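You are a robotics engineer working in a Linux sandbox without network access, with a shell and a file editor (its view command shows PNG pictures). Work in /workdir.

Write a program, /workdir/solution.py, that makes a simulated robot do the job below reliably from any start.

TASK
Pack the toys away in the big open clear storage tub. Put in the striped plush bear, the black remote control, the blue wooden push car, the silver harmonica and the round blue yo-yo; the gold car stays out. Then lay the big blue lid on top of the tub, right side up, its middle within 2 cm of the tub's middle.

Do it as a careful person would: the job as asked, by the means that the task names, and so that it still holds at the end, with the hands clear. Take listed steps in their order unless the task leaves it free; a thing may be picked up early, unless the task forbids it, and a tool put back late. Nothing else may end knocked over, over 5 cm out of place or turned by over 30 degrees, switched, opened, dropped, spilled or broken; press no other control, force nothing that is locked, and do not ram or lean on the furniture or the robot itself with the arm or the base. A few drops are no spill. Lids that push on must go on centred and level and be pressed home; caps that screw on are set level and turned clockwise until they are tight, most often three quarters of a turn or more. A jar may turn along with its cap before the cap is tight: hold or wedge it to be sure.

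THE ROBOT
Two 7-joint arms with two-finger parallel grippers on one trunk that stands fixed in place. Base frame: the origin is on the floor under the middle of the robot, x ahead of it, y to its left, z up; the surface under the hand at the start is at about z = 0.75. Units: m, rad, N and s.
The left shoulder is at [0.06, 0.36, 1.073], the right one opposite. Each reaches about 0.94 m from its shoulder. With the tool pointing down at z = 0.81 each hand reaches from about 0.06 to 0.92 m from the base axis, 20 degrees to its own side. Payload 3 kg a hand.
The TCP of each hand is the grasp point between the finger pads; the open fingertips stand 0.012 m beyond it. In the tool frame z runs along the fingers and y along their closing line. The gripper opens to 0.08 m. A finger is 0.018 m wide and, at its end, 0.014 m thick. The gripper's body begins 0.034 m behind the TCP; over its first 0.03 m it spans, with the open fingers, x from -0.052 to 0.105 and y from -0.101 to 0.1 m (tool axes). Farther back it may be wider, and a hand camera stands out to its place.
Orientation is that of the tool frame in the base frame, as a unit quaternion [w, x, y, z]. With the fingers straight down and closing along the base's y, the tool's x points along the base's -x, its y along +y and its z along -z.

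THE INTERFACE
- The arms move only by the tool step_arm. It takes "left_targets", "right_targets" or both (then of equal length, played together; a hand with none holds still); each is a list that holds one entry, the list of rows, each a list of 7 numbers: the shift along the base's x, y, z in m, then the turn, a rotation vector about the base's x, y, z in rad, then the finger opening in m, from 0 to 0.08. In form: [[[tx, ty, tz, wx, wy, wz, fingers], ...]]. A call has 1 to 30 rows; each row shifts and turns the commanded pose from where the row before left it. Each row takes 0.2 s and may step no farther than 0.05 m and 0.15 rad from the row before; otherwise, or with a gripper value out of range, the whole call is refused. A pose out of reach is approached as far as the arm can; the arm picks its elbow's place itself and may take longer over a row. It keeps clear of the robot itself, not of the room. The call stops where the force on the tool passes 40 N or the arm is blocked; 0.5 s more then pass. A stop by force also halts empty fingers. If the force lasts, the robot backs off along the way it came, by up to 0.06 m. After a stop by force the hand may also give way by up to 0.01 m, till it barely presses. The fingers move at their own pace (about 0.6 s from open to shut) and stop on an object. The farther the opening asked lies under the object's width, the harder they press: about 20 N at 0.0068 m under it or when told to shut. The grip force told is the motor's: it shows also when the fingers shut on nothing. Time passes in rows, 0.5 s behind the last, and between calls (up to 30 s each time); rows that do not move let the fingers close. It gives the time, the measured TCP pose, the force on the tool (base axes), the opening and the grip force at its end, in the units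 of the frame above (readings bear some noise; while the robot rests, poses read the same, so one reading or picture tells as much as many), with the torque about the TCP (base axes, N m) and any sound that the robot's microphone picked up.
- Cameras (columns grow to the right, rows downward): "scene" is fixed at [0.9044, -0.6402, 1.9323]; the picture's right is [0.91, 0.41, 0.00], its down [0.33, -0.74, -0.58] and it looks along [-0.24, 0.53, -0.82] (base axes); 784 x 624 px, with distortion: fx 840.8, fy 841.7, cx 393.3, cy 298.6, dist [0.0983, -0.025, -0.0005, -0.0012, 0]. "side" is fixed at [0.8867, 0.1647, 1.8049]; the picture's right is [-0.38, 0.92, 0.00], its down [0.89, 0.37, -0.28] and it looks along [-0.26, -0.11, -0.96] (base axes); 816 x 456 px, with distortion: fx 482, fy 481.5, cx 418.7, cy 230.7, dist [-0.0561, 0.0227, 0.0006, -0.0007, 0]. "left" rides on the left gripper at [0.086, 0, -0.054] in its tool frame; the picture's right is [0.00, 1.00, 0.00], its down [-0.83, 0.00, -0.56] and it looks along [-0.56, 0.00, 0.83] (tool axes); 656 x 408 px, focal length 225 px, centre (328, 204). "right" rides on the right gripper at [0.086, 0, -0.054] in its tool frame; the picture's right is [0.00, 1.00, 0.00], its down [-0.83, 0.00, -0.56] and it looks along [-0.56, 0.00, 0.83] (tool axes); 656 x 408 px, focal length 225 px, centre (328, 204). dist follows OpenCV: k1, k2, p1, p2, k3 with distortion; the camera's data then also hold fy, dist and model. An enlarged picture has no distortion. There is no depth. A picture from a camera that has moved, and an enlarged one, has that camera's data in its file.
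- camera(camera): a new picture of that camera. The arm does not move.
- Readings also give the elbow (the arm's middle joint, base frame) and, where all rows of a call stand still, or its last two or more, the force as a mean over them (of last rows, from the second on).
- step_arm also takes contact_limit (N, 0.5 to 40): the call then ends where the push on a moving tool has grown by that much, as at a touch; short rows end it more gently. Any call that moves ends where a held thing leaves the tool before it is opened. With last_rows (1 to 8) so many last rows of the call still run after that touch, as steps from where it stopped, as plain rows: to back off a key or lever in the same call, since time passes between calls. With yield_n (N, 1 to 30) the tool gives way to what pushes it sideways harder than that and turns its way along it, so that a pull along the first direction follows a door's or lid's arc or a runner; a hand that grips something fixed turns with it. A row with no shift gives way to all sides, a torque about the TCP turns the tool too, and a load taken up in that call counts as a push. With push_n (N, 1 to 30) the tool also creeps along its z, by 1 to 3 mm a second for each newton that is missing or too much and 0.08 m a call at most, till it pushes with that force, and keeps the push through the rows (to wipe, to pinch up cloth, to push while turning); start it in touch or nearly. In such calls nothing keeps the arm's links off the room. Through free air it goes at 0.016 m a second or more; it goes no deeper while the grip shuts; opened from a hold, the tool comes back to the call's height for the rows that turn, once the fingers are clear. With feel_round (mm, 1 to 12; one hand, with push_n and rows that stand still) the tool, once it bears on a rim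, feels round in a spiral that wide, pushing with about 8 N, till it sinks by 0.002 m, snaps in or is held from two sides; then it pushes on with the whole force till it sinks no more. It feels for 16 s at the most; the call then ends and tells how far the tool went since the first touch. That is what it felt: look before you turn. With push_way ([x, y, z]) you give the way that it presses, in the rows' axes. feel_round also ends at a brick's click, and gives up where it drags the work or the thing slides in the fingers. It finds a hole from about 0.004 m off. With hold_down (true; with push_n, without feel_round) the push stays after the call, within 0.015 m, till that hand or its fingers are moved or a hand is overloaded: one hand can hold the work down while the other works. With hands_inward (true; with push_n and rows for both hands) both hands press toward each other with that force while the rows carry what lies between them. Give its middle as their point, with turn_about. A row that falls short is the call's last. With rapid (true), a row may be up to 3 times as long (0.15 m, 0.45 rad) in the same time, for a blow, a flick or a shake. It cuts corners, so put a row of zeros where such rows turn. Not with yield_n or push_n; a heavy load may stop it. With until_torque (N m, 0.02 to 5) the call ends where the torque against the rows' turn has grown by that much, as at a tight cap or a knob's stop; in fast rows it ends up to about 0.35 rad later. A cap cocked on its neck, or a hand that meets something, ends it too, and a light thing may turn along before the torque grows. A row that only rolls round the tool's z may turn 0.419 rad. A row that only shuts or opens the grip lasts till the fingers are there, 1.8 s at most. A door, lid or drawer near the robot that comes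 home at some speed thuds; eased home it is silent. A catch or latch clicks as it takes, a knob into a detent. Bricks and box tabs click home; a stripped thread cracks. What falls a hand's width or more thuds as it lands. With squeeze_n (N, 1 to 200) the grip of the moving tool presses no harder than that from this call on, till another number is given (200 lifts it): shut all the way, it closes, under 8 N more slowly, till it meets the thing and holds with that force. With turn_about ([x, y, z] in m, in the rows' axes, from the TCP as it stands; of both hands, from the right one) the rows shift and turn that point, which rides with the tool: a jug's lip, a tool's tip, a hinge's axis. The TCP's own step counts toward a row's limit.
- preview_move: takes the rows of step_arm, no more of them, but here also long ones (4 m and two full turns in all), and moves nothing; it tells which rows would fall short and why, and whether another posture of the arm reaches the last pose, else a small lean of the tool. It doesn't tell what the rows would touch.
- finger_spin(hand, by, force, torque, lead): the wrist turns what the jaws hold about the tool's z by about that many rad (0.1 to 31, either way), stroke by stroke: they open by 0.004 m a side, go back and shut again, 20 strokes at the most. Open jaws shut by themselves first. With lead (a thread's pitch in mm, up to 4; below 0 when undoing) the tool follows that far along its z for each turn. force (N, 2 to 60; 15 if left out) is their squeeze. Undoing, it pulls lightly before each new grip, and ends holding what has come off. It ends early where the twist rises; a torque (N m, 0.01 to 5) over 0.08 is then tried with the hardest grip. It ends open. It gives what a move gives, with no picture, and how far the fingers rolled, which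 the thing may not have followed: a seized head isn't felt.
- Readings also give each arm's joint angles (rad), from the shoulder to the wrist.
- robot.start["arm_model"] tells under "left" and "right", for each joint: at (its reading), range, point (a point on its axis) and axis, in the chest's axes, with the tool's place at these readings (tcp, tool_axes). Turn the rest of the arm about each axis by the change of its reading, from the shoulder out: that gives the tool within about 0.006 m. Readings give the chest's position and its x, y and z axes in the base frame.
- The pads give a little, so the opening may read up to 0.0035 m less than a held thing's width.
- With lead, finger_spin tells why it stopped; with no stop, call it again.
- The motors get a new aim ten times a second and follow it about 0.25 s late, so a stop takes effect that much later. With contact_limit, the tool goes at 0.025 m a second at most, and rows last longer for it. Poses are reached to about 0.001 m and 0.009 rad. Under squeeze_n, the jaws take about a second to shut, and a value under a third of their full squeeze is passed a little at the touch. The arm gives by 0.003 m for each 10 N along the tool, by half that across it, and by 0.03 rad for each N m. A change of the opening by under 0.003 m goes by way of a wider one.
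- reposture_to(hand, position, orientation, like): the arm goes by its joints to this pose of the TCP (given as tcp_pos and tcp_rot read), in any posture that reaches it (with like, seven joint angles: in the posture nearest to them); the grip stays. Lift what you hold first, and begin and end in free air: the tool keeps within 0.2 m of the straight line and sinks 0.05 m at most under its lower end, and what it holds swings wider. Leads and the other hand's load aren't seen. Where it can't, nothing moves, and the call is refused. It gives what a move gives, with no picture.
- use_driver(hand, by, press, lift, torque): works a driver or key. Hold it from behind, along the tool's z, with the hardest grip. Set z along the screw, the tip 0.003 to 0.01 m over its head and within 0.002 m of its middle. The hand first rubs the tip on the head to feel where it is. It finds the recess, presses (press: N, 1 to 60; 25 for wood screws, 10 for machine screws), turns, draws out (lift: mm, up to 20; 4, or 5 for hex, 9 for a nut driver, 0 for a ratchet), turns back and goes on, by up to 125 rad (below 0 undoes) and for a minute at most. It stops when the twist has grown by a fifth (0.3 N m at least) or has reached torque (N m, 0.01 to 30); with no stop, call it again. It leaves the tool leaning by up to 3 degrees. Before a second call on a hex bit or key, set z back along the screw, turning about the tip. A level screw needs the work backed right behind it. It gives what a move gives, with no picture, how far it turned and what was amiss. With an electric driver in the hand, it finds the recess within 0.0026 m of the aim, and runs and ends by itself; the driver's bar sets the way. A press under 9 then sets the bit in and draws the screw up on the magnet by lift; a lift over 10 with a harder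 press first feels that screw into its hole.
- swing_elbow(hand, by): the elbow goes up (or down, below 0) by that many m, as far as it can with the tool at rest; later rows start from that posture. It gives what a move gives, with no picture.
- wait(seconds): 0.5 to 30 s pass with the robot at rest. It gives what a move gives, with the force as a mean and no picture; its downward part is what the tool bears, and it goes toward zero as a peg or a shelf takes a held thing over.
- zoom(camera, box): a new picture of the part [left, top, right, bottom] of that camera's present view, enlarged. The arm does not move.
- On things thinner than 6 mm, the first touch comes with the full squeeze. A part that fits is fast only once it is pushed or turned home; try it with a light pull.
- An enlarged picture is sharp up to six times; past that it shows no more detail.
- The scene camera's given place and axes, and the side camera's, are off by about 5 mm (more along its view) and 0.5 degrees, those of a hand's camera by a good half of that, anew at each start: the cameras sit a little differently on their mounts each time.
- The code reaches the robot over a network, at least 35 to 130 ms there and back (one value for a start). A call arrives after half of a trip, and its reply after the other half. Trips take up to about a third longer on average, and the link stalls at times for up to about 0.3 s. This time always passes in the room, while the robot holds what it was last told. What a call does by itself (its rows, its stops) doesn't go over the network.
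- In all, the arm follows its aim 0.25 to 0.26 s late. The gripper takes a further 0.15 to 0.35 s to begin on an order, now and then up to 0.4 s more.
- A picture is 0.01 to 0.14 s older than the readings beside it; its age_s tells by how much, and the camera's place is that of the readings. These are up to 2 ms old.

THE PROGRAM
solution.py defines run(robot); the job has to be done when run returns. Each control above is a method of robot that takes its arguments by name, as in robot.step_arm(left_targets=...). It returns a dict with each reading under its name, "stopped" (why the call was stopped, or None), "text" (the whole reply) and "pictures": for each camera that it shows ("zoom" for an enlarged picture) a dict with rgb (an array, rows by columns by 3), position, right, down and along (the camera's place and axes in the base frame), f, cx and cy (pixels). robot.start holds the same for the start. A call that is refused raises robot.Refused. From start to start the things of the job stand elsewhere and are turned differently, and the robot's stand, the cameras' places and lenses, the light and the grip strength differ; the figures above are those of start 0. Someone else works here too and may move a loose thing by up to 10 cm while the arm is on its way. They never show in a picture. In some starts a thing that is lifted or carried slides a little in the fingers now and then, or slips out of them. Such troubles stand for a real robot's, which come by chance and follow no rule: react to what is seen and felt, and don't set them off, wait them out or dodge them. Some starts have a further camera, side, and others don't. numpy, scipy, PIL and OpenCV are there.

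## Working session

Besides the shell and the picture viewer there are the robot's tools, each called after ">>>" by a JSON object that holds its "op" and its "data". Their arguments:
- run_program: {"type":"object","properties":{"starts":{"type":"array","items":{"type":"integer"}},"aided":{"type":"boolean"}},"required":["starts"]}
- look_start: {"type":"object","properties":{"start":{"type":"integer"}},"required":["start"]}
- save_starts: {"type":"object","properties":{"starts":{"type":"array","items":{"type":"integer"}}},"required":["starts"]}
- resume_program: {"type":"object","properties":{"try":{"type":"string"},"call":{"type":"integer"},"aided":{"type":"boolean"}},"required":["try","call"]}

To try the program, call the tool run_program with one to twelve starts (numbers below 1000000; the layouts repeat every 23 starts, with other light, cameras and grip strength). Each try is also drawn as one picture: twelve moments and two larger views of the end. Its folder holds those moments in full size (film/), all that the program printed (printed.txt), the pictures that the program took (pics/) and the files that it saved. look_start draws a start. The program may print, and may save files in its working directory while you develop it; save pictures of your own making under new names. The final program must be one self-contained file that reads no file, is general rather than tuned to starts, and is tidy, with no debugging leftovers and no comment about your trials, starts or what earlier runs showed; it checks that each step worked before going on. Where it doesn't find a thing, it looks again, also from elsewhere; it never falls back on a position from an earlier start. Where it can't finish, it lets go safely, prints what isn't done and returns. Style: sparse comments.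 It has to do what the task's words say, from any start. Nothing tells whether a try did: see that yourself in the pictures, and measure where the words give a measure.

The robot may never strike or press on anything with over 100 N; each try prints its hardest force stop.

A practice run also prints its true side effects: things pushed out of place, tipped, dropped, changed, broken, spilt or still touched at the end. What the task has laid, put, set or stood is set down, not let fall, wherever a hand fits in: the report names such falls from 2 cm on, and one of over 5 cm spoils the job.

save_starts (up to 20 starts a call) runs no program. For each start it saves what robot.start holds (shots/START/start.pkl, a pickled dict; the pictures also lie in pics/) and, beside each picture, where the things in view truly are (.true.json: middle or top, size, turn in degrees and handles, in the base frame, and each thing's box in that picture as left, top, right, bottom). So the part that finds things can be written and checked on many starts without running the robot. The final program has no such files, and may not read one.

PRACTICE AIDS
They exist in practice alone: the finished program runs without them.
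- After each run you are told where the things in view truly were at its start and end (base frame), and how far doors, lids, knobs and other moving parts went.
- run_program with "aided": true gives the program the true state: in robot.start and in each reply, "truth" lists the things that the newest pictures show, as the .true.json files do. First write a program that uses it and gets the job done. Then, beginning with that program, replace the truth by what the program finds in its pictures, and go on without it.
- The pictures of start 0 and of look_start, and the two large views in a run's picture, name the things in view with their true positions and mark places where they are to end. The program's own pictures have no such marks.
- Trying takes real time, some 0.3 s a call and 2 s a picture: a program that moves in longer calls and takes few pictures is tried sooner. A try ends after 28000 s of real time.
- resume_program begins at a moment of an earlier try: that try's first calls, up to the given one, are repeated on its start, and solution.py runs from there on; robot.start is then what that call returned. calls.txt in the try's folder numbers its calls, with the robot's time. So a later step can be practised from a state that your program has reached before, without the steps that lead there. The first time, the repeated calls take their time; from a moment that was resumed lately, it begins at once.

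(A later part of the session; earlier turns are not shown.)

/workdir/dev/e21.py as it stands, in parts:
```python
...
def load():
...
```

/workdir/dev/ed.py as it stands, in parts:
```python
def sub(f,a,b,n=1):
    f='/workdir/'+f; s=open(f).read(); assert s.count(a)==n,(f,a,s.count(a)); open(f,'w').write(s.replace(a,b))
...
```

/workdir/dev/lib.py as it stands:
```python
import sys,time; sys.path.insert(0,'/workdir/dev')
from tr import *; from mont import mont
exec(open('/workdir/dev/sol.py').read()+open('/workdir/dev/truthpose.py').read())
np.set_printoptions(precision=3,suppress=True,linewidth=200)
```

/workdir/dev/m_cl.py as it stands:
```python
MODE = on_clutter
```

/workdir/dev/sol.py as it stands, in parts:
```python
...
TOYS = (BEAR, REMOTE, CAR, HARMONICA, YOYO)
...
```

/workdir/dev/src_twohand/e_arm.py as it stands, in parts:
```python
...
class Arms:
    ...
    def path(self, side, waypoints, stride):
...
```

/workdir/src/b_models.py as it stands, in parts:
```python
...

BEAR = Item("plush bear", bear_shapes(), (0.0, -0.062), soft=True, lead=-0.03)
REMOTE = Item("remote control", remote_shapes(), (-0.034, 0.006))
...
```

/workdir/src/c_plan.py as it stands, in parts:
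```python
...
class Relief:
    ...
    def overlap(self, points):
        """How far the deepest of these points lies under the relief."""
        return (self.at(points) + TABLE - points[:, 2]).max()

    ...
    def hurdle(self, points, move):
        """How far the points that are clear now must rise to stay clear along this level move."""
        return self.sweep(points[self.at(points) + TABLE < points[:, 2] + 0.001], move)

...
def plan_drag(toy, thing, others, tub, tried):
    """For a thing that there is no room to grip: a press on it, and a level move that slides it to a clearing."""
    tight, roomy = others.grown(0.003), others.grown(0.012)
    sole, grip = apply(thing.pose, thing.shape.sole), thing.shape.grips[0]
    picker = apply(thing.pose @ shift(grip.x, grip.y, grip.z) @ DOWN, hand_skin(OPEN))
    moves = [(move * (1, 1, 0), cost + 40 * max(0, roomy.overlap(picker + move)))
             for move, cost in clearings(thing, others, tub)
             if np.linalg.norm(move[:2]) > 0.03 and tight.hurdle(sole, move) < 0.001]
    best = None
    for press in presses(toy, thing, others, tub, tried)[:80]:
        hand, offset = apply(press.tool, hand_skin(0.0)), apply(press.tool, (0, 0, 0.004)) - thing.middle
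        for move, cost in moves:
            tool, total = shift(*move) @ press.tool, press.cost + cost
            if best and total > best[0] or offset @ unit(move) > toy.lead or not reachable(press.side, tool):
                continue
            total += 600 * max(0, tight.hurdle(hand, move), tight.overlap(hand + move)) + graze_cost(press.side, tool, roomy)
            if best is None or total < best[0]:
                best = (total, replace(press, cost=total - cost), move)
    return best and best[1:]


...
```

```bash
cd /workdir && ls runs | tail -8; for s in 1 5 13 20; do echo == $s; grep -n "" runs/065_start$s/log.txt | sed -n '1,400p' | awk '/TEST by tub plush/,/TEST by tub remote|TAKE remote/' | cut -c1-170 | head -70; done
```

```text
064_start1
064_start13
064_start20
064_start5
065_start1
065_start13
065_start20
065_start5
== 1
3:[27/14] TEST by tub plush bear [ 0.552 -0.022] gap 0.009
4:[27/14] TAKE plush bear left cost 0.000 grip (0.000 0.000 0) lean [ 0. -0.]
5:[29/15]   recheck bear e[-2  1  0] y1 t0/None s0.75 drift 0.005
6:[32/16]   recheck bear e[0 3 0] y-1 t0/None s0.60 drift 0.004
7:[33/16]   width 0.028
8:[37/16] DRAG plush bear right cost 5.111 x 0.040 at [ 0.765 -0.083  0.821] lean [ 0. -0.] [-0.174  0.05  -0.   ]
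9:[43/16]   feel left 0.007
10:[48/16] TESTED plush bear
11:[52/18] find bear e[0 0 0] y3 t0/None s0.76
12:[57/20] inspect tub e[-1  0] y-0
13:[57/20] DRAG plush bear right cost 5.111 x 0.040 at [ 0.606 -0.027  0.82 ] lean [ 0. -0.] [-0.056 -0.029  0.   ]
14:[60/20]    reposture right [-0.478 -0.093  0.     2.159  0.     1.076 -0.483] [-0.443 -0.094 -0.035  2.159 -0.005  1.075 -0.48 ]
15:[65/20]   feel left 0.007
16:[71/20]    reposture right [ 0.555  0.159  0.     2.061  0.     0.917 -1.21 ] [ 0.564  0.159 -0.007  2.061  0.01   0.916 -1.218]
17:[75/22] find bear e[-2  1 -2] y0 t0/None s0.78
18:[80/24] inspect tub e[0 0] y-0
19:[80/24] TAKE plush bear left cost 27.464 grip (-0.025 0.000 2) lean [15. -5.]
20:[82/25]   recheck bear e[-2  1 -2] y-4 t0/None s0.64 drift 0.004
21:[84/25]   feel left 0.030
22:[84/25] HALT the fingers do not get round the plush bear
23:[91/25]    reposture right [-0.48  -0.088  0.     2.144  0.     1.089 -0.483] [-0.386 -0.087 -0.091  2.142 -0.012  1.093 -0.475]
24:[95/26]    reposture right [ 0.547  0.652  0.     1.258  0.     1.688 -0.094] [ 0.541  0.649  0.003  1.26  -0.035  1.686 -0.077]
25:[97/27] find bear e[-2  0 -2] y0 t0/None s0.75
26:[102/29] inspect tub e[-1  0] y0
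27:[102/29] TAKE plush bear right cost 29.542 grip (-0.025 0.000 2) lean [12. 13.]
28:[105/29]    reposture right [-0.478 -0.094  0.     2.157  0.     1.075 -0.481] [-0.464 -0.094 -0.014  2.159 -0.005  1.073 -0.476]
29:[107/30]   recheck bear e[-1  1 -2] y-2 t0/None s0.75 drift 0.002
30:[109/30]   feel left 0.036
31:[109/30] HALT the fingers do not get round the plush bear
32:[115/30]    reposture right [0.541 0.171 0.    2.056 0.    0.988 0.984] [0.276 0.175 0.319 2.047 0.298 1.009 0.742]
33:[119/32] find bear e[-2  0 -2] y0 t0/None s0.76
34:[124/34] inspect tub e[0 0] y0
35:[124/34] TAKE plush bear left cost 28.498 grip (-0.025 0.000 2) lean [10.  5.]
36:[127/35]   recheck bear e[-1  0 -2] y1 t0/None s0.79 drift 0.001
37:[129/35]   feel left 0.033
38:[129/35] HALT the fingers do not get round the plush bear
39:[135/35]    reposture left [ 0.724  0.273  0.     1.863  0.     1.189 -2.729] [ 0.764  0.274 -0.051  1.862 -0.059  1.19  -2.686]
40:[141/37] find bear e[-2  0 -2] y1 t0/None s0.75
41:[144/37]    reposture left [-0.482 -0.092  0.     2.149  0.     1.084 -0.484] [-0.454 -0.093 -0.028  2.149 -0.003  1.086 -0.483]
42:[148/38]    reposture left [0.541 0.424 0.    1.622 0.    1.551 0.101] [0.518 0.426 0.031 1.62  0.035 1.553 0.082]
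43:[150/39] inspect tub e[0 0] y0
44:[150/39] DRAG plush bear right cost 7.986 x -0.040 at [ 0.49  -0.007  0.821] lean [30. -4.] [ 0.072 -0.07   0.   ]
45:[156/39]   feel left 0.008
46:[165/41] find bear e[-1 -1  0] y2 t0/None s0.78
47:[168/41]    reposture left [-0.483 -0.09   0.     2.149  0.     1.083 -0.488] [-0.349 -0.091 -0.131  2.149 -0.016  1.084 -0.476]
48:[172/42]    reposture left [0.543 0.424 0.    1.623 0.    1.547 0.107] [0.524 0.424 0.026 1.621 0.03  1.55  0.093]
49:[174/43] inspect tub e[0 0] y0
50:[174/43] TAKE plush bear right cost 3.875 grip (0.025 0.000 2) lean [ 6. 29.]
51:[177/43]    reposture right [-0.482 -0.089  0.     2.151  0.     1.073 -0.475] [-0.368 -0.089 -0.11   2.152 -0.012  1.073 -0.464]
52:[179/44]   recheck bear e[-1 -1  0] y1 t0/None s0.77 drift 0.001
53:[182/45]   recheck bear e[-1 -1  0] y1 t0/None s0.68 drift 0.001
54:[183/45]   width 0.047
55:[183/45]   DRAW [ 0.032 -0.05   0.   ] 0.002
56:[191/47] find bear e[1 0 0] y1 t0/None s0.77
57:[193/47]    reposture right [0.523 0.703 0.    1.177 0.    1.58  0.094] [0.51  0.703 0.024 1.175 0.014 1.583 0.089]
58:[196/47]    reposture left [-0.479 -0.087  0.     2.147  0.     1.081 -0.485] [-0.445 -0.087 -0.035  2.147 -0.007  1.082 -0.48 ]
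59:[200/48]    reposture left [0.543 0.426 0.    1.622 0.    1.549 0.107] [0.52  0.426 0.031 1.62  0.028 1.552 0.096]
60:[202/49] inspect tub e[0 0] y0
61:[202/49] TAKE plush bear left cost 0.000 grip (0.000 0.000 0) lean [ 0. -0.]
62:[204/50]   recheck bear e[-1  1  0] y1 t0/None s0.72 drift 0.002
63:[207/51]   recheck bear e[-1  1  0] y-5 t0/None s0.55 drift 0.006
64:[208/51]   width 0.026
65:[208/51]   stow fall 0.005 cost 0.014 rest 0.003
66:[210/52]   track True tub e[0 0] y0
67:[216/52]    t 536 striped plush bear moved [ 0.002 -0.005  0.   ] tilt None
68:[220/54] inspect tub e[0 0] y0 bear e[0 0 0] y-0 t5/None s0.59
69:[220/54] TEST by tub remote control [0.548 0.008] gap 0.009
== 5
3:[27/14] TEST by tub plush bear [0.482 0.013] gap 0.006
4:[27/14] TAKE plush bear left cost 0.000 grip (0.000 0.000 0) lean [ 0. -0.]
5:[29/15]   recheck bear e[-2 -1  0] y1 t0/None s0.73 drift 0.002
6:[32/16]   recheck bear e[-2 -1  0] y-6 t0/None s0.49 drift 0.007
7:[33/16]   width 0.024
8:[38/16] DRAG plush bear left cost 5.111 x -0.040 at [ 0.671 -0.103  0.819] lean [ 0. -0.] [-0.154  0.095 -0.   ]
9:[40/16]    reposture left [ 0.651  0.622  0.     1.354  0.     1.163 -3.033] [ 0.616  0.623  0.045  1.353 -0.019  1.164 -3.028]
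10:[45/16]   feel left 0.006
11:[46/16]    t 130 striped plush bear moved [-0.087  0.059 -0.002] tilt None
12:[47/16]    t 135 striped plush bear moved [-0.058  0.043  0.001] tilt None
13:[47/16]    t 135 clear storage tub moved [-0.038  0.052  0.   ] tilt 0
14:[48/16]    t 137 striped plush bear moved [0.003 0.005 0.003] tilt None
15:[50/16] TESTED plush bear
16:[54/18] find bear e[0 1 0] y0 t0/None s0.70
17:[56/18]    reposture left [ 0.465  0.438  0.     1.518  0.     1.645 -0.104] [ 0.463  0.438 -0.002  1.518 -0.037  1.644 -0.084]
18:[60/20]   track False tub e[ 39 -52] y10
19:[60/20] inspect tub e[0 1] y-0
20:[60/20] TAKE plush bear left cost 3.875 grip (-0.025 0.000 2) lean [17. 25.]
21:[63/21]   recheck bear e[ 3 -1  0] y-6 t0/None s0.65 drift 0.008
22:[66/22]   recheck bear e[-2 19  0] y-7 t0/None s0.23 drift 0.022
23:[70/22]    reposture left [ 0.666  0.472  0.     1.553  0.     1.632 -3.187] [ 0.637  0.471  0.035  1.553 -0.037  1.634 -3.163]
24:[72/23]   recheck bear e[ 3 -2  0] y-1 t0/None s0.61 drift 0.005
25:[75/23]   width 0.042
26:[75/23]   DRAW [ 0.068 -0.069  0.   ] 0.002
27:[83/23]    reposture right [-0.476 -0.09   0.     2.149  0.     1.081 -0.478] [-0.424 -0.089 -0.052  2.149 -0.009  1.08  -0.471]
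28:[87/25] find bear e[0 1 0] y2 t0/None s0.79
29:[89/25]    reposture right [0.638 0.727 0.    1.132 0.    1.735 0.094] [0.62  0.723 0.033 1.141 0.021 1.73  0.084]
30:[92/25]    reposture left [-0.484 -0.087  0.     2.149  0.     1.079 -0.484] [-0.426 -0.087 -0.056  2.15  -0.003  1.079 -0.482]
31:[96/26]    reposture left [0.426 0.191 0.    1.962 0.    1.444 0.12 ] [0.398 0.19  0.037 1.963 0.042 1.443 0.089]
32:[98/27] inspect tub e[0 0] y0
33:[98/27] TAKE plush bear left cost 0.000 grip (0.000 0.000 0) lean [ 0. -0.]
34:[101/28]   recheck bear e[2 0 0] y-1 t0/None s0.73 drift 0.004
35:[104/29]   recheck bear e[4 0 0] y-12 t0/None s0.55 drift 0.013
36:[105/29]   width 0.024
37:[105/29]   stow fall 0.005 cost 0.014 rest 0.003
38:[107/30]   track True tub e[0 0] y0
39:[112/30]    t 284 striped plush bear moved [ 0.    -0.005  0.   ] tilt None
40:[115/30]    reposture left [ 0.148 -0.151  0.     2.576  0.     0.772 -2.922] [ 0.688 -0.202 -0.415  2.531  0.723  0.916 -3.585]
41:[120/32] inspect tub e[0 1] y0 bear e[1 2 4] y2 t3/None s0.56
42:[120/32] TEST by tub remote control [0.434 0.095] gap 0.009
== 13
3:[27/14] TEST by tub plush bear [0.557 0.289] gap 0.011
4:[27/14] TAKE plush bear left cost 0.000 grip (0.000 0.000 0) lean [ 0. -0.]
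5:[29/15]   recheck bear e[0 2 0] y-0 t0/None s0.69 drift 0.004
6:[32/16]   recheck bear e[2 1 0] y-4 t0/None s0.57 drift 0.005
7:[33/16]   width 0.030
8:[38/16] DRAG plush bear left cost 5.111 x -0.040 at [0.744 0.408 0.817] lean [ 0. -0.] [-0.153 -0.097 -0.   ]
9:[40/16]    reposture left [-0.043  0.376  0.     1.742  0.     1.022 -2.626] [-0.047  0.375  0.003  1.744 -0.002  1.019 -2.623]
10:[45/16]   feel left 0.007
11:[50/16] TESTED plush bear
12:[54/18] find bear e[ 0  0 -1] y0 t0/None s0.70
13:[58/20] inspect tub e[-1  0] y1
14:[58/20] DRAG plush bear left cost 6.049 x -0.040 at [0.594 0.296 0.82 ] lean [-15.   0.] [-0.139  0.037  0.   ]
15:[63/20]   feel left 0.008
16:[64/20]    t 179 striped plush bear moved [-0.095 -0.004  0.006] tilt None
17:[65/20]    t 182 striped plush bear moved [-0.009  0.     0.001] tilt None
18:[72/22] find bear e[-1  1 -5] y35 t0/None s0.78
19:[76/23]    reposture left [0.507 0.534 0.    1.45  0.    1.615 0.104] [0.49  0.534 0.026 1.449 0.035 1.618 0.089]
20:[78/24] inspect tub e[-1  0] y0
21:[78/24] DRAG plush bear left cost 5.111 x 0.040 at [0.415 0.272 0.82 ] lean [ 0. -0.] [0.266 0.079 0.   ]
22:[83/24]   feel left 0.011
23:[84/24]    t 232 striped plush bear moved [ 0.103  0.021 -0.002] tilt None
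24:[85/24]    t 238 striped plush bear moved [ 0.091 -0.014  0.003] tilt None
25:[93/26] find bear e[-3  0 -2] y51 t0/None s0.73
26:[97/28] inspect tub e[-1  0] y1
27:[97/28] DRAG plush bear left cost 5.111 x 0.040 at [0.605 0.292 0.821] lean [ 0. -0.] [0.105 0.053 0.   ]
28:[102/28]   feel left 0.008
29:[103/28]    t 288 striped plush bear moved [0.088 0.014 0.004] tilt None
30:[103/28]    t 288 clear storage tub moved [-0.005  0.024  0.   ] tilt 0
31:[105/28]    t 292 striped plush bear moved [ 0.005  0.045 -0.003] tilt None
32:[106/28]    t 293 striped plush bear moved [-0.001 -0.007 -0.001] tilt None
33:[111/30] find bear e[-1 -1  0] y1 t0/None s0.75
34:[115/32]   track False tub e[  4 -24] y17
35:[115/32] inspect tub e[-1  0] y1
36:[115/32] TAKE plush bear left cost 0.000 grip (0.000 0.000 0) lean [ 0. -0.]
37:[118/33]   recheck bear e[3 1 0] y-0 t0/None s0.70 drift 0.004
38:[120/33]   feel left 0.003
39:[121/34]   recheck bear e[3 2 0] y-12 t0/None s0.49 drift 0.012
40:[122/34]   width 0.033
41:[122/34]   stow fall 0.005 cost 0.014 rest 0.003
42:[125/35]   track True tub e[-1  0] y1
43:[130/35]    t 350 striped plush bear moved [ 0.001  0.007 -0.003] tilt None
44:[135/37] inspect tub e[-1  0] y0 bear e[-2 -1  4] y-0 t4/None s0.52
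45:[135/37] TAKE remote control right cost 0.000 grip (0.024 0.000 0.000) lean [ 0. -0.]
== 20
3:[27/14] TEST by tub plush bear [0.465 0.337] gap 0.005
4:[27/14] TAKE plush bear right cost 0.000 grip (0.000 0.000 0) lean [ 0. -0.]
5:[30/14]    reposture right [-0.483 -0.085  0.     2.141  0.     1.086 -0.483] [-0.45  -0.086 -0.031  2.14  -0.002  1.086 -0.482]
6:[33/15]   recheck bear e[2 1 0] y-1 t0/None s0.74 drift 0.002
7:[36/16]   recheck bear e[ 2 -1  0] y-2 t0/None s0.59 drift 0.002
8:[37/16]   width 0.025
9:[39/16]    STOP stopped in row 14 (left hand): the arm was blocked (arm near the other arm); the commanded pose is now the measured one
10:[39/16] HALT stopped in row 14 (left hand): the arm was blocked (arm near the other arm); the commanded pose is n
11:[52/18] find bear e[0 1 0] y0 t0/None s0.78
12:[57/20] inspect tub e[0 1] y0
13:[57/20] TEST by tub plush bear [0.458 0.334] gap 0.004
14:[57/20] TAKE plush bear right cost 0.000 grip (0.000 0.000 0) lean [ 0. -0.]
15:[60/21]   recheck bear e[-3  0  0] y-3 t0/None s0.79 drift 0.005
16:[63/22]   recheck bear e[16  4  0] y-8 t0/None s0.44 drift 0.022
17:[67/23]   recheck bear e[-3  0  0] y0 t0/None s0.77 drift 0.003
18:[70/23]   width 0.025
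19:[75/23] DRAG plush bear right cost 5.111 x -0.040 at [0.239 0.368 0.817] lean [ 0. -0.] [ 0.179 -0.027 -0.   ]
20:[77/23]    reposture right [ 1.273  0.744  0.     1.146  0.     1.251 -1.716] [ 1.243  0.749  0.049  1.138 -0.026  1.26  -1.705]
21:[78/23] HALT the arm fell short
22:[80/23]    REFUSED reposture_to it found no way there; nothing moved
23:[86/25] find bear e[0 1 0] y1 t0/None s0.78
24:[90/27] inspect tub e[0 1] y0
25:[90/27] TAKE plush bear right cost 0.000 grip (0.000 0.000 0) lean [ 0. -0.]
26:[93/27]    reposture right [-0.481 -0.083  0.     2.139  0.     1.091 -0.481] [-0.473 -0.08  -0.009  2.135 -0.002  1.096 -0.482]
27:[96/28]   recheck bear e[-2  1  0] y0 t0/None s0.73 drift 0.002
28:[99/29]   recheck bear e[-2  1  0] y-4 t0/None s0.58 drift 0.004
29:[100/29]   width 0.025
30:[100/29]   stow fall 0.005 cost 0.013 rest 0.003
31:[103/30]   track True tub e[0 1] y0
32:[108/30]    t 271 striped plush bear moved [-0.003  0.004 -0.002] tilt None
33:[111/30]    reposture right [ 0.836  0.481  0.     1.749  0.     0.629 -2.506] [ 0.515  0.508  0.443  1.724  0.536  0.686 -2.981]
34:[117/32] inspect tub e[0 1] y0 bear e[0 3 1] y1 t4/None s0.54
35:[117/32] TEST by tub remote control [0.526 0.071] gap 0.001
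```

```bash
cd /workdir && cat dev/study.py; cat dev/e24.py | head -80
```

```text
import sys; sys.path.insert(0,'/workdir/dev')
from data import *
cv2.setNumThreads(1)
WS=pickle.load(open('/workdir/dev/worlds.pkl','rb'))
def world(k,toy=None):
    d=WS[k]; w=World(None,None); w.clutter=Relief(d['z']); w.tub=d['tub']
    w.things={ITEMS[n]:Sighting(ITEMS[n].shapes[j],p) for n,(j,p) in d['things'].items()}
    for t in TOYS[:TOYS.index(toy)] if toy else (): del w.things[t]
    return w
def free(w,toy,th):
    r=w.clutter
    for i,t in w.things.items():
        if i is not toy: r=r.with_thing(t)
    P=apply(th.pose,th.shape.skin)
    r=Relief(cv2.erode(r.z,disc(1)))
    return r.overlap(apply(th.pose,th.shape.sole))<0.001 and (squircle_norm(w.tub,P[:,:2])-0.0995-TUB_TAPER*(P[:,2]-TABLE)).min()>0.002
if __name__=='__main__':
  out=[]
  for k in range(int(sys.argv[1]),23,2):
    rng=np.random.default_rng(k)
    for toy in TOYS:
        w=world(k,toy); t0=w.things[toy]; n=0; others=w.obstacles(toy)
        while n<5:
            a,d=rng.uniform(0,2*np.pi),rng.uniform(.05,.1); th=Sighting(t0.shape,shift(d*np.cos(a),d*np.sin(a))@t0.pose)
            if not free(w,toy,th): continue
            n+=1; G=grasps(toy,th,others,[]); tight=others.grown(.002)
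            cl=[tight.overlap(apply(g.tool,hand_skin(g.opening))) for g in G[:60]]
            reach=min(np.linalg.norm(th.pose[:2,3]-s[:2]) for s in SHOULDER.values())
            rec=dict(k=k,toy=toy.name,pose=th.pose,cost=G[0].cost if G else 999,clash=min(cl,default=1),norm=squircle_norm(w.tub,th.pose[:2,3]),reach=reach); out.append(rec)
            if rec['cost']>6: print(k,toy.name,th.pose[:2,3],'cost %.1f clash %.3f norm %.3f reach %.3f'%(rec['cost'],rec['clash'],rec['norm'],reach),flush=True)
  pickle.dump(out,open(f'/workdir/dev/study{sys.argv[1]}.pkl','wb'))


def _run(robot):
    arms = Arms(robot)
    def tr(toy):
        robot.camera(camera=side); return dict(TRUTH[NAMES[toy]])
    for toy in (YOYO, BEAR):
        t = TRUTH.get(NAMES[toy])
        c = home = np.array(t['centre']); side = 'left' if c[1] > 0 else 'right'
        out = c[:2] - SHOULDER[side][:2]; az = np.arctan2(out[1], out[0])
        if toy is YOYO: tests = [(o, a, 4) for o in (.008, .012, .016, .019, .022) for a in (90, 135, 180)]
        else: tests = [(s * o, 0, f) for o, f in ((.03, 4), (.04, 4), (.048, 4)) for s in (1, -1)]
        for off, ang, force in tests:
          for back in (0, 1) if toy is YOYO else (0,):
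            try:
                t = TRUTH[NAMES[toy]]; P = true_pose(t); c = np.array(t['centre'])
                if toy is YOYO:
                    if t['tilt'] not in (0, 180): break
                    p = c - (not back) * off * np.array([np.cos(az), np.sin(az), 0]); p[2] = TABLE + .036; pitch = 40
                    a = az - ang * DEG; move = (home - c) * (1, 1, 0) if back else .03 * np.array([np.cos(a), np.sin(a), 0])
                else:
                    p = apply(P, (off, 0, 0)); p[2] = TABLE + .055; pitch = 15
                    move = -np.sign(off) * .06 * P[:3, 0]
                tool = shift(*p) @ turn(z=az) @ turn(y=-pitch * DEG) @ DOWN
                tips = box_skin((0, 0, .012), (.009, .014, 0), 1); low = tips[np.argmin(apply(tool, tips)[:, 2])] * (1, 0, 1)
                tool = tool @ shift(*-low)
                arms.reach(side, shift(z=.07) @ tool) if arms.aim[side][2, 3] > TABLE + .2 else arms.go(side, shift(z=.07) @ tool)
                arms.set_fingers(side, 0.0, 10)
                arms.go(side, shift(z=.02) @ tool); left = arms.feel(side, shift(z=-.012 if toy is YOYO else -.035) @ tool, 2)
                z0 = arms.pose(side)[2, 3]; c0 = arms.reading['clock']
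                miss = arms.follow({side: [shift(*move) @ arms.aim[side]]}, .004, push_n=force, push_way=[0, 0, -1])
                r = arms.reading; dz = arms.pose(side)[2, 3] - z0; tl = tr(toy).get('tilt')
                arms.aim[side] = arms.pose(side); g = shift(z=.07) @ arms.aim[side]; m2 = arms.follow({side: [g]}, .015)
                t1 = tr(toy)
                if not back: log('RES', toy.name, (off, ang, force), 'left', left, 'miss', miss, 'dz', dz, 'move', move[:2], 'moved', np.subtract(t1['centre'], t['centre']), 'yaw %.0f' % (wrap(yaw_of(true_pose(t1)) - yaw_of(P)) / DEG), 'tilt', tl, t1.get('tilt'))
            except Halt: pass
        arms.go(side, at_height(arms.aim[side], TRAVEL + .02))
```

```bash
cd /workdir && cat src/[a-z]_*.py > dev/sol.py && cd dev && cat data.py | head -40; cat > /tmp/q.py <<'E'
import sys; sys.path.insert(0,'/workdir/dev')
from study import *
R=[r for f in (0,1) for r in pickle.load(open(f'/workdir/dev/study{f}.pkl','rb'))]
for t in TOYS:
    c=np.array([r['cost'] for r in R if r['toy']==t.name]); print(t.name,len(c),(c>6).sum(),(c>10).sum(),(c>20).sum())
E
python3 /tmp/q.py; nproc; grep -l "bear slipped\|" /dev/null; cd ..; for d in runs/0*_start*; do [ -f $d/log.txt ] && awk -v d=$d '/TAKE/{t=$3" "$4} /STOP.*left the tool/{print t}' $d/log.txt; done | sort | uniq -c
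```

```text
from lib import *
def shots(r):
    S=pickle.load(open(f'/workdir/runs/{r}/shots.pkl','rb'))
    for s in S: s['pic']['rgb']=cv2.imdecode(s['pic']['rgb'],1)
    return S
def runs(*pats): return sorted(p.split('/')[-2] for pat in pats for p in glob.glob(f'/workdir/runs/{pat}*/shots.pkl'))
def ttub(s): t=s['truth']['clear storage tub']; return on_table(*t['centre'][:2],t['yaw']*DEG)
def mkview(s,mount=np.eye(4)): return View(s['side'],s['pic'],s['last'][s['side']+'_width'],mount)
def perr(a,b,per=2*np.pi): return np.r_[(a[:3,3]-b[:3,3])*1000,wrap(yaw_of(a)-yaw_of(b),per)/DEG].round(1)
MOUNTS=pickle.load(open('/workdir/dev/mounts.pkl','rb'))
def outline(im,v,th,k=1,col=(0,255,0)):
    for p in th.shape.parts:
        h=cv2.convexHull(np.rint(((v.project(apply(th.pose,p.skin))+.5)*k-.5)*16).astype(np.int32)); cv2.polylines(im,[h],True,col,1,cv2.LINE_AA,4)
def crop(v,things,size=400,gain=1.5,pad=1.25):
    P=v.project(apply(things[0].pose,things[0].shape.skin)); c=(P.min(0)+P.max(0))/2; k=size/(np.ptp(P,axis=0).max()*pad)
    k=min(k,5); im=cv2.resize((255*(v.rgb/255.)**(1/gain)).astype(np.uint8),None,fx=k,fy=k,interpolation=cv2.INTER_CUBIC)
    for th,col in zip(things,[(0,255,0),(255,0,0),(0,255,255),(255,0,255),(255,255,0)]): outline(im,v,th,k,col)
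    return cv2.getRectSubPix(im,(size,size),tuple(map(float,c*k)))
ITEMS={i.name:i for i in (*TOYS,LID)}
def world_at(r,idx):
    S=shots(r); MM=pickle.load(open('/workdir/dev/m13.pkl','rb')); w=World(None,None); w.mounts=MM.get(r) or S[-1]['mounts']
    things=lambda s:{ITEMS[n]:Sighting(ITEMS[n].shapes[k],p) for n,(k,p) in s['things'].items()}
    s=next(s for s in S if 'inspect' in s['tag'])
    w.clutter=map_clutter([mkview(x,w.mounts[x['side']]) for x in S[:8]],[*things(s).values(),Sighting(TUB,s['tub'])])
    w.things,w.tub=things(S[idx]),S[idx]['tub']
    return w,S
def gs(g): return '%s c%.1f x%.3f z%.3f r%.1f op%.3f lean%s'%(g.side,g.cost,g.grip.x,g.grip.z,g.grip.risk,g.opening,(lean_and_yaw(g.side,g.tool)[0][:2]/DEG).round())
def relief_im(cl,truth):
    im=cv2.applyColorMap(np.clip(cl.z/0.08*255,0,255).astype(np.uint8),cv2.COLORMAP_JET)[:,:,::-1].copy()
    for n,t in truth.items():
        if 'size' in t and 'yaw' in t:
            box=apply(on_table(*t['centre'][:2],t['yaw']*DEG),np.array([(1,1,0),(1,-1,0),(-1,-1,0),(-1,1,0)])*np.array(t['size'])/2)
            cv2.polylines(im,[np.rint((box[:,:2]-CORNER)/CELL)[:,::-1].astype(np.int32)],True,(255,255,255))
    return im[100:520,150:900][::-1,::-1]
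AM=start(0)['arm_model']
def fk(side,q):
    M=AM[side]; T=shift(z=1.073); P=[];A=[]
    for at,p,a,x in zip(M['at'],M['point'],M['axis'],q):
        P.append(apply(T,p)); A.append(T[:3,:3]@a); T=T@shift(*p)@turn(*np.array(a)*(x-at))@shift(*-np.array(p))
    return np.array(P),np.array(A),apply(T,M['tcp'])
plush bear 115 1 0 0
remote control 115 8 8 1
push car 115 2 2 1
harmonica 115 15 13 10
yo-yo 115 12 8 8
2
      6 harmonica left
      9 harmonica right
     59 lid left
     17 lid right
     14 push car
     11 remote control
      7 yo-yo left
      2 yo-yo right
```

```bash
cd /workdir && for s in 1 5 13 20; do echo == $s; cat runs/065_start$s/log.txt | awk '/TEST by tub yo-yo/,/cpu/' | grep -v "reposture\|recheck\|width" | cut -c1-150 | head -22; done
```

```text
== 1
[430/104] TEST by tub yo-yo [ 0.541 -0.023] gap 0.010
[430/104] TAKE yo-yo left cost 1.875 grip (0.000 0.000 0) lean [-19. -23.]
[441/106] DRAG yo-yo left cost 5.445 x 0.019 at [ 0.569 -0.164  0.797] lean [ 0. -0.] [-0.027  0.122 -0.   ]
[448/106]   feel left 0.016
[449/106]    t 1147 clear storage tub moved [-0.003  0.04   0.   ] tilt 0
[450/106]    t 1149 clear storage tub moved [0.    0.018 0.   ] tilt 0
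[453/106] TESTED yo-yo
[458/108] find yo-y e[1 0 0] y0 t0/0 s0.80
[463/110]   track False tub e[  2 -59] y7
[463/110] inspect tub e[-1  0] y0 bear e[ 0 -1  1] y-1 t11/None s0.58 cont e[-1  0  6] y0 t0/0 s0.53 car e[ 0  1 -3] y-0 t2/0 s0.72 harm e[0 1 2] y0 t
[463/110] TAKE yo-yo left cost 0.000 grip (0.000 0.000 0) lean [ 0. -0.]
[469/112]   stow fall 0.010 cost 0.033 rest 0.004
[471/113]   track True tub e[-1  0] y0
[476/113]    t 1218 yo-yo moved [ 0.003  0.002 -0.007] tilt 0
[481/115] inspect tub e[-1 -1] y0 bear e[ 0 -1  1] y0 t12/None s0.59 cont e[-1  0  6] y0 t0/0 s0.53 car e[ 0  1 -3] y-0 t2/0 s0.81 harm e[0 1 4] y-0 t
[482/115] cpu 105.109
== 5
[287/71] TEST by tub yo-yo [0.419 0.088] gap 0.007
[287/71] TAKE yo-yo left cost 0.000 grip (0.000 0.000 0) lean [ 0. -0.]
[298/73] DRAG yo-yo left cost 5.449 x 0.019 at [ 0.383 -0.051  0.797] lean [ 0. -0.] [ 0.03   0.121 -0.   ]
[305/73]   feel left 0.016
[306/73]    t 800 clear storage tub moved [0.014 0.044 0.   ] tilt 0
[307/73]    t 802 clear storage tub moved [0.005 0.019 0.   ] tilt 0
[310/73] TESTED yo-yo
[316/75] find yo-y e[0 1 0] y0 t0/0 s0.84
[320/77]   track False tub e[-19 -62] y2
[320/77] inspect tub e[-1  1] y0 bear e[1 1 4] y0 t4/None s0.59 cont e[1 0 1] y0 t1/0 s0.54 car e[-1  2 -3] y-0 t2/0 s0.69 harm e[ 14  24 -35] y-3 t0/
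[320/77] TAKE yo-yo left cost 0.000 grip (0.000 0.000 0) lean [ 0. -0.]
[326/79]   stow fall 0.009 cost 0.027 rest 0.004
[329/80]   track True tub e[-1  1] y0
[334/80]    t 873 yo-yo moved [ 0.001  0.003 -0.008] tilt 0
[342/82] inspect tub e[-1  1] y0 bear e[1 1 3] y2 t2/None s0.56 cont e[1 0 1] y0 t1/0 s0.54 car e[-1  1  0] y-0 t0/0 s0.76 harm e[ 14  24 -35] y-3 t0/
[343/82] cpu 100.801
== 13
== 20
[307/75] TEST by tub yo-yo [0.431 0.308] gap 0.012
[307/75] TAKE yo-yo left cost 1.500 grip (0.000 0.000 0) lean [ -0. -24.]
[318/77] DRAG yo-yo left cost 6.875 x 0.000 at [0.389 0.424 0.801] lean [-30.  -4.] [ 0.043 -0.117 -0.   ]
[323/77]   feel left 0.015
[328/77] TESTED yo-yo
[334/79] find yo-y e[1 1 0] y-0 t0/0 s0.72
[338/81] inspect tub e[0 1] y0 bear e[-1  4  0] y7 t5/None s0.53 cont e[0 2 2] y-1 t3/0 s0.56 car e[ 1  1 -2] y-1 t2/0 s0.81 harm e[1 1 0] y-1 t3/2 s0
[338/81] TAKE yo-yo left cost 0.500 grip (0.000 0.000 0) lean [-2.  8.]
[344/83]   stow fall 0.011 cost 0.023 rest 0.004
[346/84]   track True tub e[0 1] y0
[351/84]    t 924 yo-yo moved [-0.005 -0.001 -0.008] tilt 0
[356/86] inspect tub e[0 1] y0 bear e[0 3 3] y1 t6/None s0.54 cont e[0 2 2] y-1 t3/0 s0.56 car e[ 0  1 -2] y-0 t1/0 s0.81 harm e[0 1 0] y-1 t4/2 s0.67
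[357/86] cpu 73.719
```

```bash
cd /workdir && python3 - <<'E'
import sys; sys.path.insert(0,'dev')
from ed import *
sub('src/b_models.py','soft=True, lead=-0.03)','soft=True, lead=-0.038)')
sub('src/c_plan.py','cost + 40 * max(0, roomy.overlap(picker + move)))','cost + 40 * max(0, roomy.overlap(picker + move)) + 20 * max(0, roomy.hurdle(sole, move)))')
E
dev/build.sh dev/truthpose.py dev/aid2.py dev/e25.py dev/m_cl.py; python3 -c "import ast;ast.parse(open('solution.py').read())"
```

```text
(no output)
```

>>> {"op": "run_program", "data": {"starts": [6,19,3,11], "aided": true}}

```text
start 6: the program ran to its end; ended at 813 s after 319 calls; force stops 0; side effects: none; picture: runs/066_start6/film.png
truly, at the start (base frame, m): striped plush bear middle [0.601, -0.128, 0.78]; clear storage tub middle [0.47, 0.224, 0.804], turned -83.0 degrees; blue wooden push car middle [0.718, 0.311, 0.785], turned 81.0 degrees; black remote control middle [0.74, -0.226, 0.765], turned 79.0 degrees; yo-yo middle [0.867, 0.026, 0.768], turned -90.0 degrees; harmonica middle [0.713, 0.006, 0.76], turned 92.0 degrees; blue tub lid middle [0.337, -0.14, 0.757], turned -90.0 degrees; battery middle [0.56, 0.435, 0.761], turned 3.0 degrees; rear push car wheels middle [0.712, 0.273, 0.766], turned to 0.0 degrees (shut 0.0, open 360.0); front push car wheels middle [0.724, 0.348, 0.766], turned to 0.0 degrees (shut 0.0, open 360.0); battery middle [0.56, 0.47, 0.761], turned 0.0 degrees; white battery tray middle [0.56, 0.47, 0.757], turned -90.0 degrees; left car door middle [0.687, -0.348, 0.779], turned to 0.0 degrees (shut 0.0, open 60.0); battery middle [0.56, 0.505, 0.761], turned -3.0 degrees; gold toy car middle [0.682, -0.381, 0.781], turned -89.0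 degrees; kitchen scale tare button middle [0.729, 0.47, 0.769], slid to -0.0 (shut 0.0, open 0.002)
truly, at the end (base frame, m): striped plush bear middle [0.406, 0.218, 0.784]; clear storage tub middle [0.473, 0.225, 0.804], turned -83.0 degrees; blue wooden push car middle [0.528, 0.241, 0.789], turned 99.0 degrees; black remote control middle [0.47, 0.254, 0.769], turned -83.0 degrees; yo-yo middle [0.48, 0.154, 0.772], turned -3.0 degrees; harmonica middle [0.47, 0.266, 0.795], turned -83.0 degrees; blue tub lid middle [0.337, -0.14, 0.757], turned -90.0 degrees; sponge middle [0.55, 0.645, 0.766]; plastic cup middle [0.675, 0.67, 0.8], turned -90.0 degrees; battery middle [0.56, 0.505, 0.761], turned -3.0 degrees; battery middle [0.56, 0.47, 0.761], turned 0.0 degrees; white battery tray middle [0.56, 0.47, 0.757], turned -90.0 degrees; battery middle [0.56, 0.435, 0.761], turned 3.0 degrees; surface spray bottle trigger middle [0.844, 0.67, 0.93], turned to -0.0 degrees (shut 0.0, open 20.0); small steel screwdriver middle [0.657, -0.485, 0.754], turned -149.0 degrees; right car door middle [0.688, -0.415, 0.779], turned to 0.0 degrees (shut 0.0, open 60.0)
truly, parts that move: rear push car wheels turns from 0 (shut) to 360 (open) degrees: 0 at the start, -9.3 to 0.4 on the way, -9 at the end; front push car wheels turns from 0 (shut) to 360 (open) degrees: 0 at the start, -10.8 to 0.7 on the way, -5.3 at the end; left car door turns from 0 (shut) to 60 (open) degrees: 0 at the start, 0 to 0 on the way, 0 at the end; kitchen scale tare button slides from 0 (shut) to 2 (open) mm: -0 at the start, -0 to -0 on the way, -0 at the end; rear axle turns from 0 (shut) to 360 (open) degrees: -0 at the start, -0.2 to -0 on the way, -0.2 at the end; right car door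 turns from 0 (shut) to 60 (open) degrees: 0 at the start, 0 to 0 on the way, 0 at the end; left front wheel turns from 0 (shut) to 360 (open) degrees: 0 at the start, -0.2 to 0 on the way, -0.2 at the end; right front wheel turns from 0 (shut) to 360 (open) degrees: 0 at the start, -0.2 to 0 on the way, -0.2 at the end

start 19: the program ran to its end; ended at 853 s after 352 calls; force stops 0; side effects: screwdriver was pushed out of place; picture: runs/066_start19/film.png
truly, at the start (base frame, m): striped plush bear middle [0.609, -0.276, 0.78]; clear storage tub middle [0.454, 0.13, 0.804], turned -90.0 degrees; blue wooden push car middle [0.626, 0.071, 0.785], turned -108.0 degrees; black remote control middle [0.743, -0.233, 0.765], turned -60.0 degrees; yo-yo middle [0.855, -0.012, 0.768], turned 80.0 degrees; harmonica middle [0.622, -0.091, 0.76], turned 54.0 degrees; blue tub lid middle [0.334, -0.19, 0.757], turned -90.0 degrees; rear push car wheels middle [0.638, 0.107, 0.766], turned to 0.0 degrees (shut 0.0, open 360.0); front push car wheels middle [0.614, 0.035, 0.766], turned to 0.0 degrees (shut 0.0, open 360.0); rear axle middle [0.628, -0.432, 0.765], turned to -0.0 degrees (shut 0.0, open 360.0); left car door middle [0.685, -0.398, 0.779], turned to 0.0 degrees (shut 0.0, open 60.0)
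truly, at the end (base frame, m): striped plush bear middle [0.457, 0.063, 0.785]; clear storage tub middle [0.454, 0.13, 0.804], turned -90.0 degrees; blue wooden push car middle [0.449, 0.202, 0.781], turned 2.0 degrees; black remote control middle [0.427, 0.135, 0.769], turned 0.0 degrees; yo-yo middle [0.522, 0.121, 0.772], turned -39.0 degrees; harmonica middle [0.439, 0.132, 0.795], turned 2.0 degrees; blue tub lid middle [0.334, -0.19, 0.757], turned -90.0 degrees; sponge middle [0.55, 0.595, 0.766]; plastic cup middle [0.675, 0.62, 0.8], turned -90.0 degrees; battery middle [0.56, 0.455, 0.761], turned -3.0 degrees; surface spray bottle trigger middle [0.844, 0.62, 0.93], turned to -0.0 degrees (shut 0.0, open 20.0); battery middle [0.56, 0.42, 0.761], turned 0.0 degrees; small steel screwdriver middle [0.665, -0.549, 0.754], turned -152.0 degrees; right car door middle [0.688, -0.465, 0.779], turned to 0.0 degrees (shut 0.0, open 60.0); rear axle middle [0.63, -0.432, 0.765], turned to 6.2 degrees (shut 0.0, open 360.0); white battery tray middle [0.56, 0.42, 0.757], turned -90.0 degrees
truly, parts that move: rear push car wheels turns from 0 (shut) to 360 (open) degrees: 0 at the start, -123.7 to 0 on the way, -14.6 at the end; front push car wheels turns from 0 (shut) to 360 (open) degrees: 0 at the start, -3.4 to 31.8 on the way, 20.4 at the end; rear axle turns from 0 (shut) to 360 (open) degrees: -0 at the start, -0 to 6.2 on the way, 6.2 at the end; left car door turns from 0 (shut) to 60 (open) degrees: 0 at the start, 0 to 0 on the way, 0 at the end; orange forward key slides from 0 (shut) to 2 (open) mm: -0 at the start, -0 to -0 on the way, -0 at the end; black reverse key slides from 0 (shut) to 2 (open) mm: -0 at the start, -0 to -0 on the way, -0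 at the end; left front wheel turns from 0 (shut) to 360 (open) degrees: 0 at the start, 0 to 17 on the way, 17 at the end; clear pencil case lid turns from 0 (shut) to 110 (open) degrees: 134.7 at the start, 134.7 to 134.7 on the way, 134.7 at the end

start 3: the program ran to its end; ended at 1514 s after 576 calls; force stops 0; side effects: none; picture: runs/066_start3/film.png
truly, at the start (base frame, m): striped plush bear middle [0.715, -0.239, 0.78]; clear storage tub middle [0.567, 0.218, 0.804], turned -142.0 degrees; blue wooden push car middle [0.864, 0.319, 0.785], turned -51.0 degrees; black remote control middle [0.725, -0.071, 0.765], turned 92.0 degrees; yo-yo middle [0.88, 0.033, 0.768], turned 162.0 degrees; harmonica middle [0.837, -0.095, 0.76], turned -87.0 degrees; blue tub lid middle [0.42, -0.184, 0.757], turned -90.0 degrees
truly, at the end (base frame, m): striped plush bear middle [0.616, 0.168, 0.788]; clear storage tub middle [0.566, 0.219, 0.804], turned -142.0 degrees; blue wooden push car middle [0.541, 0.273, 0.789], turned 31.0 degrees; black remote control middle [0.858, -0.524, 0.766], turned 61.0 degrees; yo-yo middle [0.515, 0.169, 0.772], turned -113.0 degrees; harmonica middle [0.581, 0.228, 0.764], turned -147.0 degrees; blue tub lid middle [0.417, -0.185, 0.757], turned -90.0 degrees; sponge middle [0.6, 0.645, 0.766]; battery middle [0.61, 0.505, 0.761], turned -3.0 degrees; battery middle [0.61, 0.47, 0.761], turned 0.0 degrees; plastic cup middle [0.725, 0.67, 0.8], turned -90.0 degrees; white battery tray middle [0.61, 0.47, 0.757], turned -90.0 degrees; battery middle [0.61, 0.435, 0.761], turned 3.0 degrees; rear axle middle [0.677, -0.426, 0.765], turned to -135.8 degrees (shut 0.0, open 360.0); right car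 door middle [0.735, -0.458, 0.779], turned to 0.0 degrees (shut 0.0, open 60.0); gold toy car middle [0.729, -0.425, 0.781], turned -89.0 degrees
truly, parts that move: orange forward key slides from 0 (shut) to 2 (open) mm: -0 at the start, -0 to -0 on the way, -0 at the end; rear axle turns from 0 (shut) to 360 (open) degrees: -0 at the start, -135.8 to 9.1 on the way, -135.8 at the end; left car door turns from 0 (shut) to 60 (open) degrees: 0 at the start, 0 to 0 on the way, 0 at the end; right car door turns from 0 (shut) to 60 (open) degrees: 0 at the start, 0 to 0 on the way, 0 at the end; rear push car wheels turns from 0 (shut) to 360 (open) degrees: 0 at the start, -94 to 2.9 on the way, -64.7 at the end; front push car wheels turns from 0 (shut) to 360 (open) degrees: 0 at the start, -0.1 to 86 on the way, 86 at the end; left front wheel turns from 0 (shut) to 360 (open) degrees: 0 at the start, -135.8 to 9.5 on the way, -135.8 at the end; clear pencil case lid turns from 0 (shut) to 110 (open) degrees: 134.7 at the start, 134.7 to 134.7 on the way, 134.7 at the end
Stopped, because the fingers do not get round the remote control. Not in place: remote control

start 11: the program ran to its end; ended at 1758 s after 712 calls; force stops 0; side effects: none; picture: runs/066_start11/film.png
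truly, at the start (base frame, m): striped plush bear middle [0.609, -0.372, 0.78]; clear storage tub middle [0.486, 0.017, 0.804], turned 16.0 degrees; blue wooden push car middle [0.621, 0.271, 0.785], turned -50.0 degrees; black remote control middle [0.737, -0.196, 0.765], turned 44.0 degrees; yo-yo middle [0.779, 0.081, 0.768], turned 19.0 degrees; harmonica middle [0.859, 0.01, 0.76], turned -6.0 degrees; blue tub lid middle [0.37, -0.275, 0.757], turned -90.0 degrees; front push car wheels middle [0.646, 0.242, 0.766], turned to -0.0 degrees (shut 0.0, open 360.0); rear push car wheels middle [0.596, 0.3, 0.766], turned to -0.0 degrees (shut 0.0, open 360.0); battery middle [0.56, 0.385, 0.761], turned 3.0 degrees; orange forward key middle [0.724, -0.231, 0.767], slid to -0.0 (shut 0.0, open 0.002); black reverse key middle [0.745, -0.208, 0.766], slid to -0.0 (shut 0.0, open 0.002); battery middle [0.56, 0.42, 0.761], turned 0.0 degrees; left car door middle [0.72, -0.481, 0.779], turned to 0.0 degrees (shut 0.0, open 60.0); white battery tray middle [0.56, 0.42, 0.757], turned -90.0 degrees; rear axle middle [0.663, -0.516, 0.765], turned to -0.0 degrees (shut 0.0, open 360.0)
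truly, at the end (base frame, m): striped plush bear middle [0.426, -0.003, 0.784]; clear storage tub middle [0.486, 0.017, 0.804], turned 16.0 degrees; blue wooden push car middle [0.538, 0.043, 0.789], turned 114.0 degrees; black remote control middle [0.482, 0.047, 0.769], turned -74.0 degrees; yo-yo middle [0.504, -0.052, 0.772], turned -65.0 degrees; harmonica middle [0.404, -0.118, 0.76], turned 179.0 degrees; blue tub lid middle [0.368, -0.28, 0.757], turned -90.0 degrees; sponge middle [0.55, 0.595, 0.766]; plastic cup middle [0.675, 0.62, 0.8], turned -90.0 degrees; battery middle [0.56, 0.455, 0.761], turned -3.0 degrees; rear axle middle [0.663, -0.516, 0.765], turned to -0.0 degrees (shut 0.0, open 360.0); surface spray bottle trigger middle [0.844, 0.62, 0.93], turned to -0.0 degrees (shut 0.0, open 20.0); right car door middle [0.721, -0.548, 0.779], turned to 0.0 degrees (shut 0.0, open 60.0); battery middle [0.56, 0.42, 0.761], turned 0.0 degrees; gold toy car middle [0.715, -0.515, 0.781], turned -89.0 degrees; small steel screwdriver middle [0.691, -0.62, 0.754], turned -149.0 degrees
truly, parts that move: front push car wheels turns from 0 (shut) to 360 (open) degrees: -0 at the start, -1.2 to 14.2 on the way, 14.2 at the end; rear push car wheels turns from 0 (shut) to 360 (open) degrees: -0 at the start, -9.6 to 0.5 on the way, -9.5 at the end; orange forward key slides from 0 (shut) to 2 (open) mm: -0 at the start, -0 to -0 on the way, -0 at the end; black reverse key slides from 0 (shut) to 2 (open) mm: -0 at the start, -0 to -0 on the way, -0 at the end; left car door turns from 0 (shut) to 60 (open) degrees: 0 at the start, 0 to 0 on the way, 0 at the end; rear axle turns from 0 (shut) to 360 (open) degrees: -0 at the start, -0 to -0 on the way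, -0 at the end; kitchen scale tare button slides from 0 (shut) to 2 (open) mm: -0 at the start, -0 to -0 on the way, -0 at the end; clear pencil case lid turns from 0 (shut) to 110 (open) degrees: 134.7 at the start, 134.7 to 141.5 on the way, 141.5 at the end
Stopped, because the fingers do not get round the harmonica. Not in place: harmonica
```

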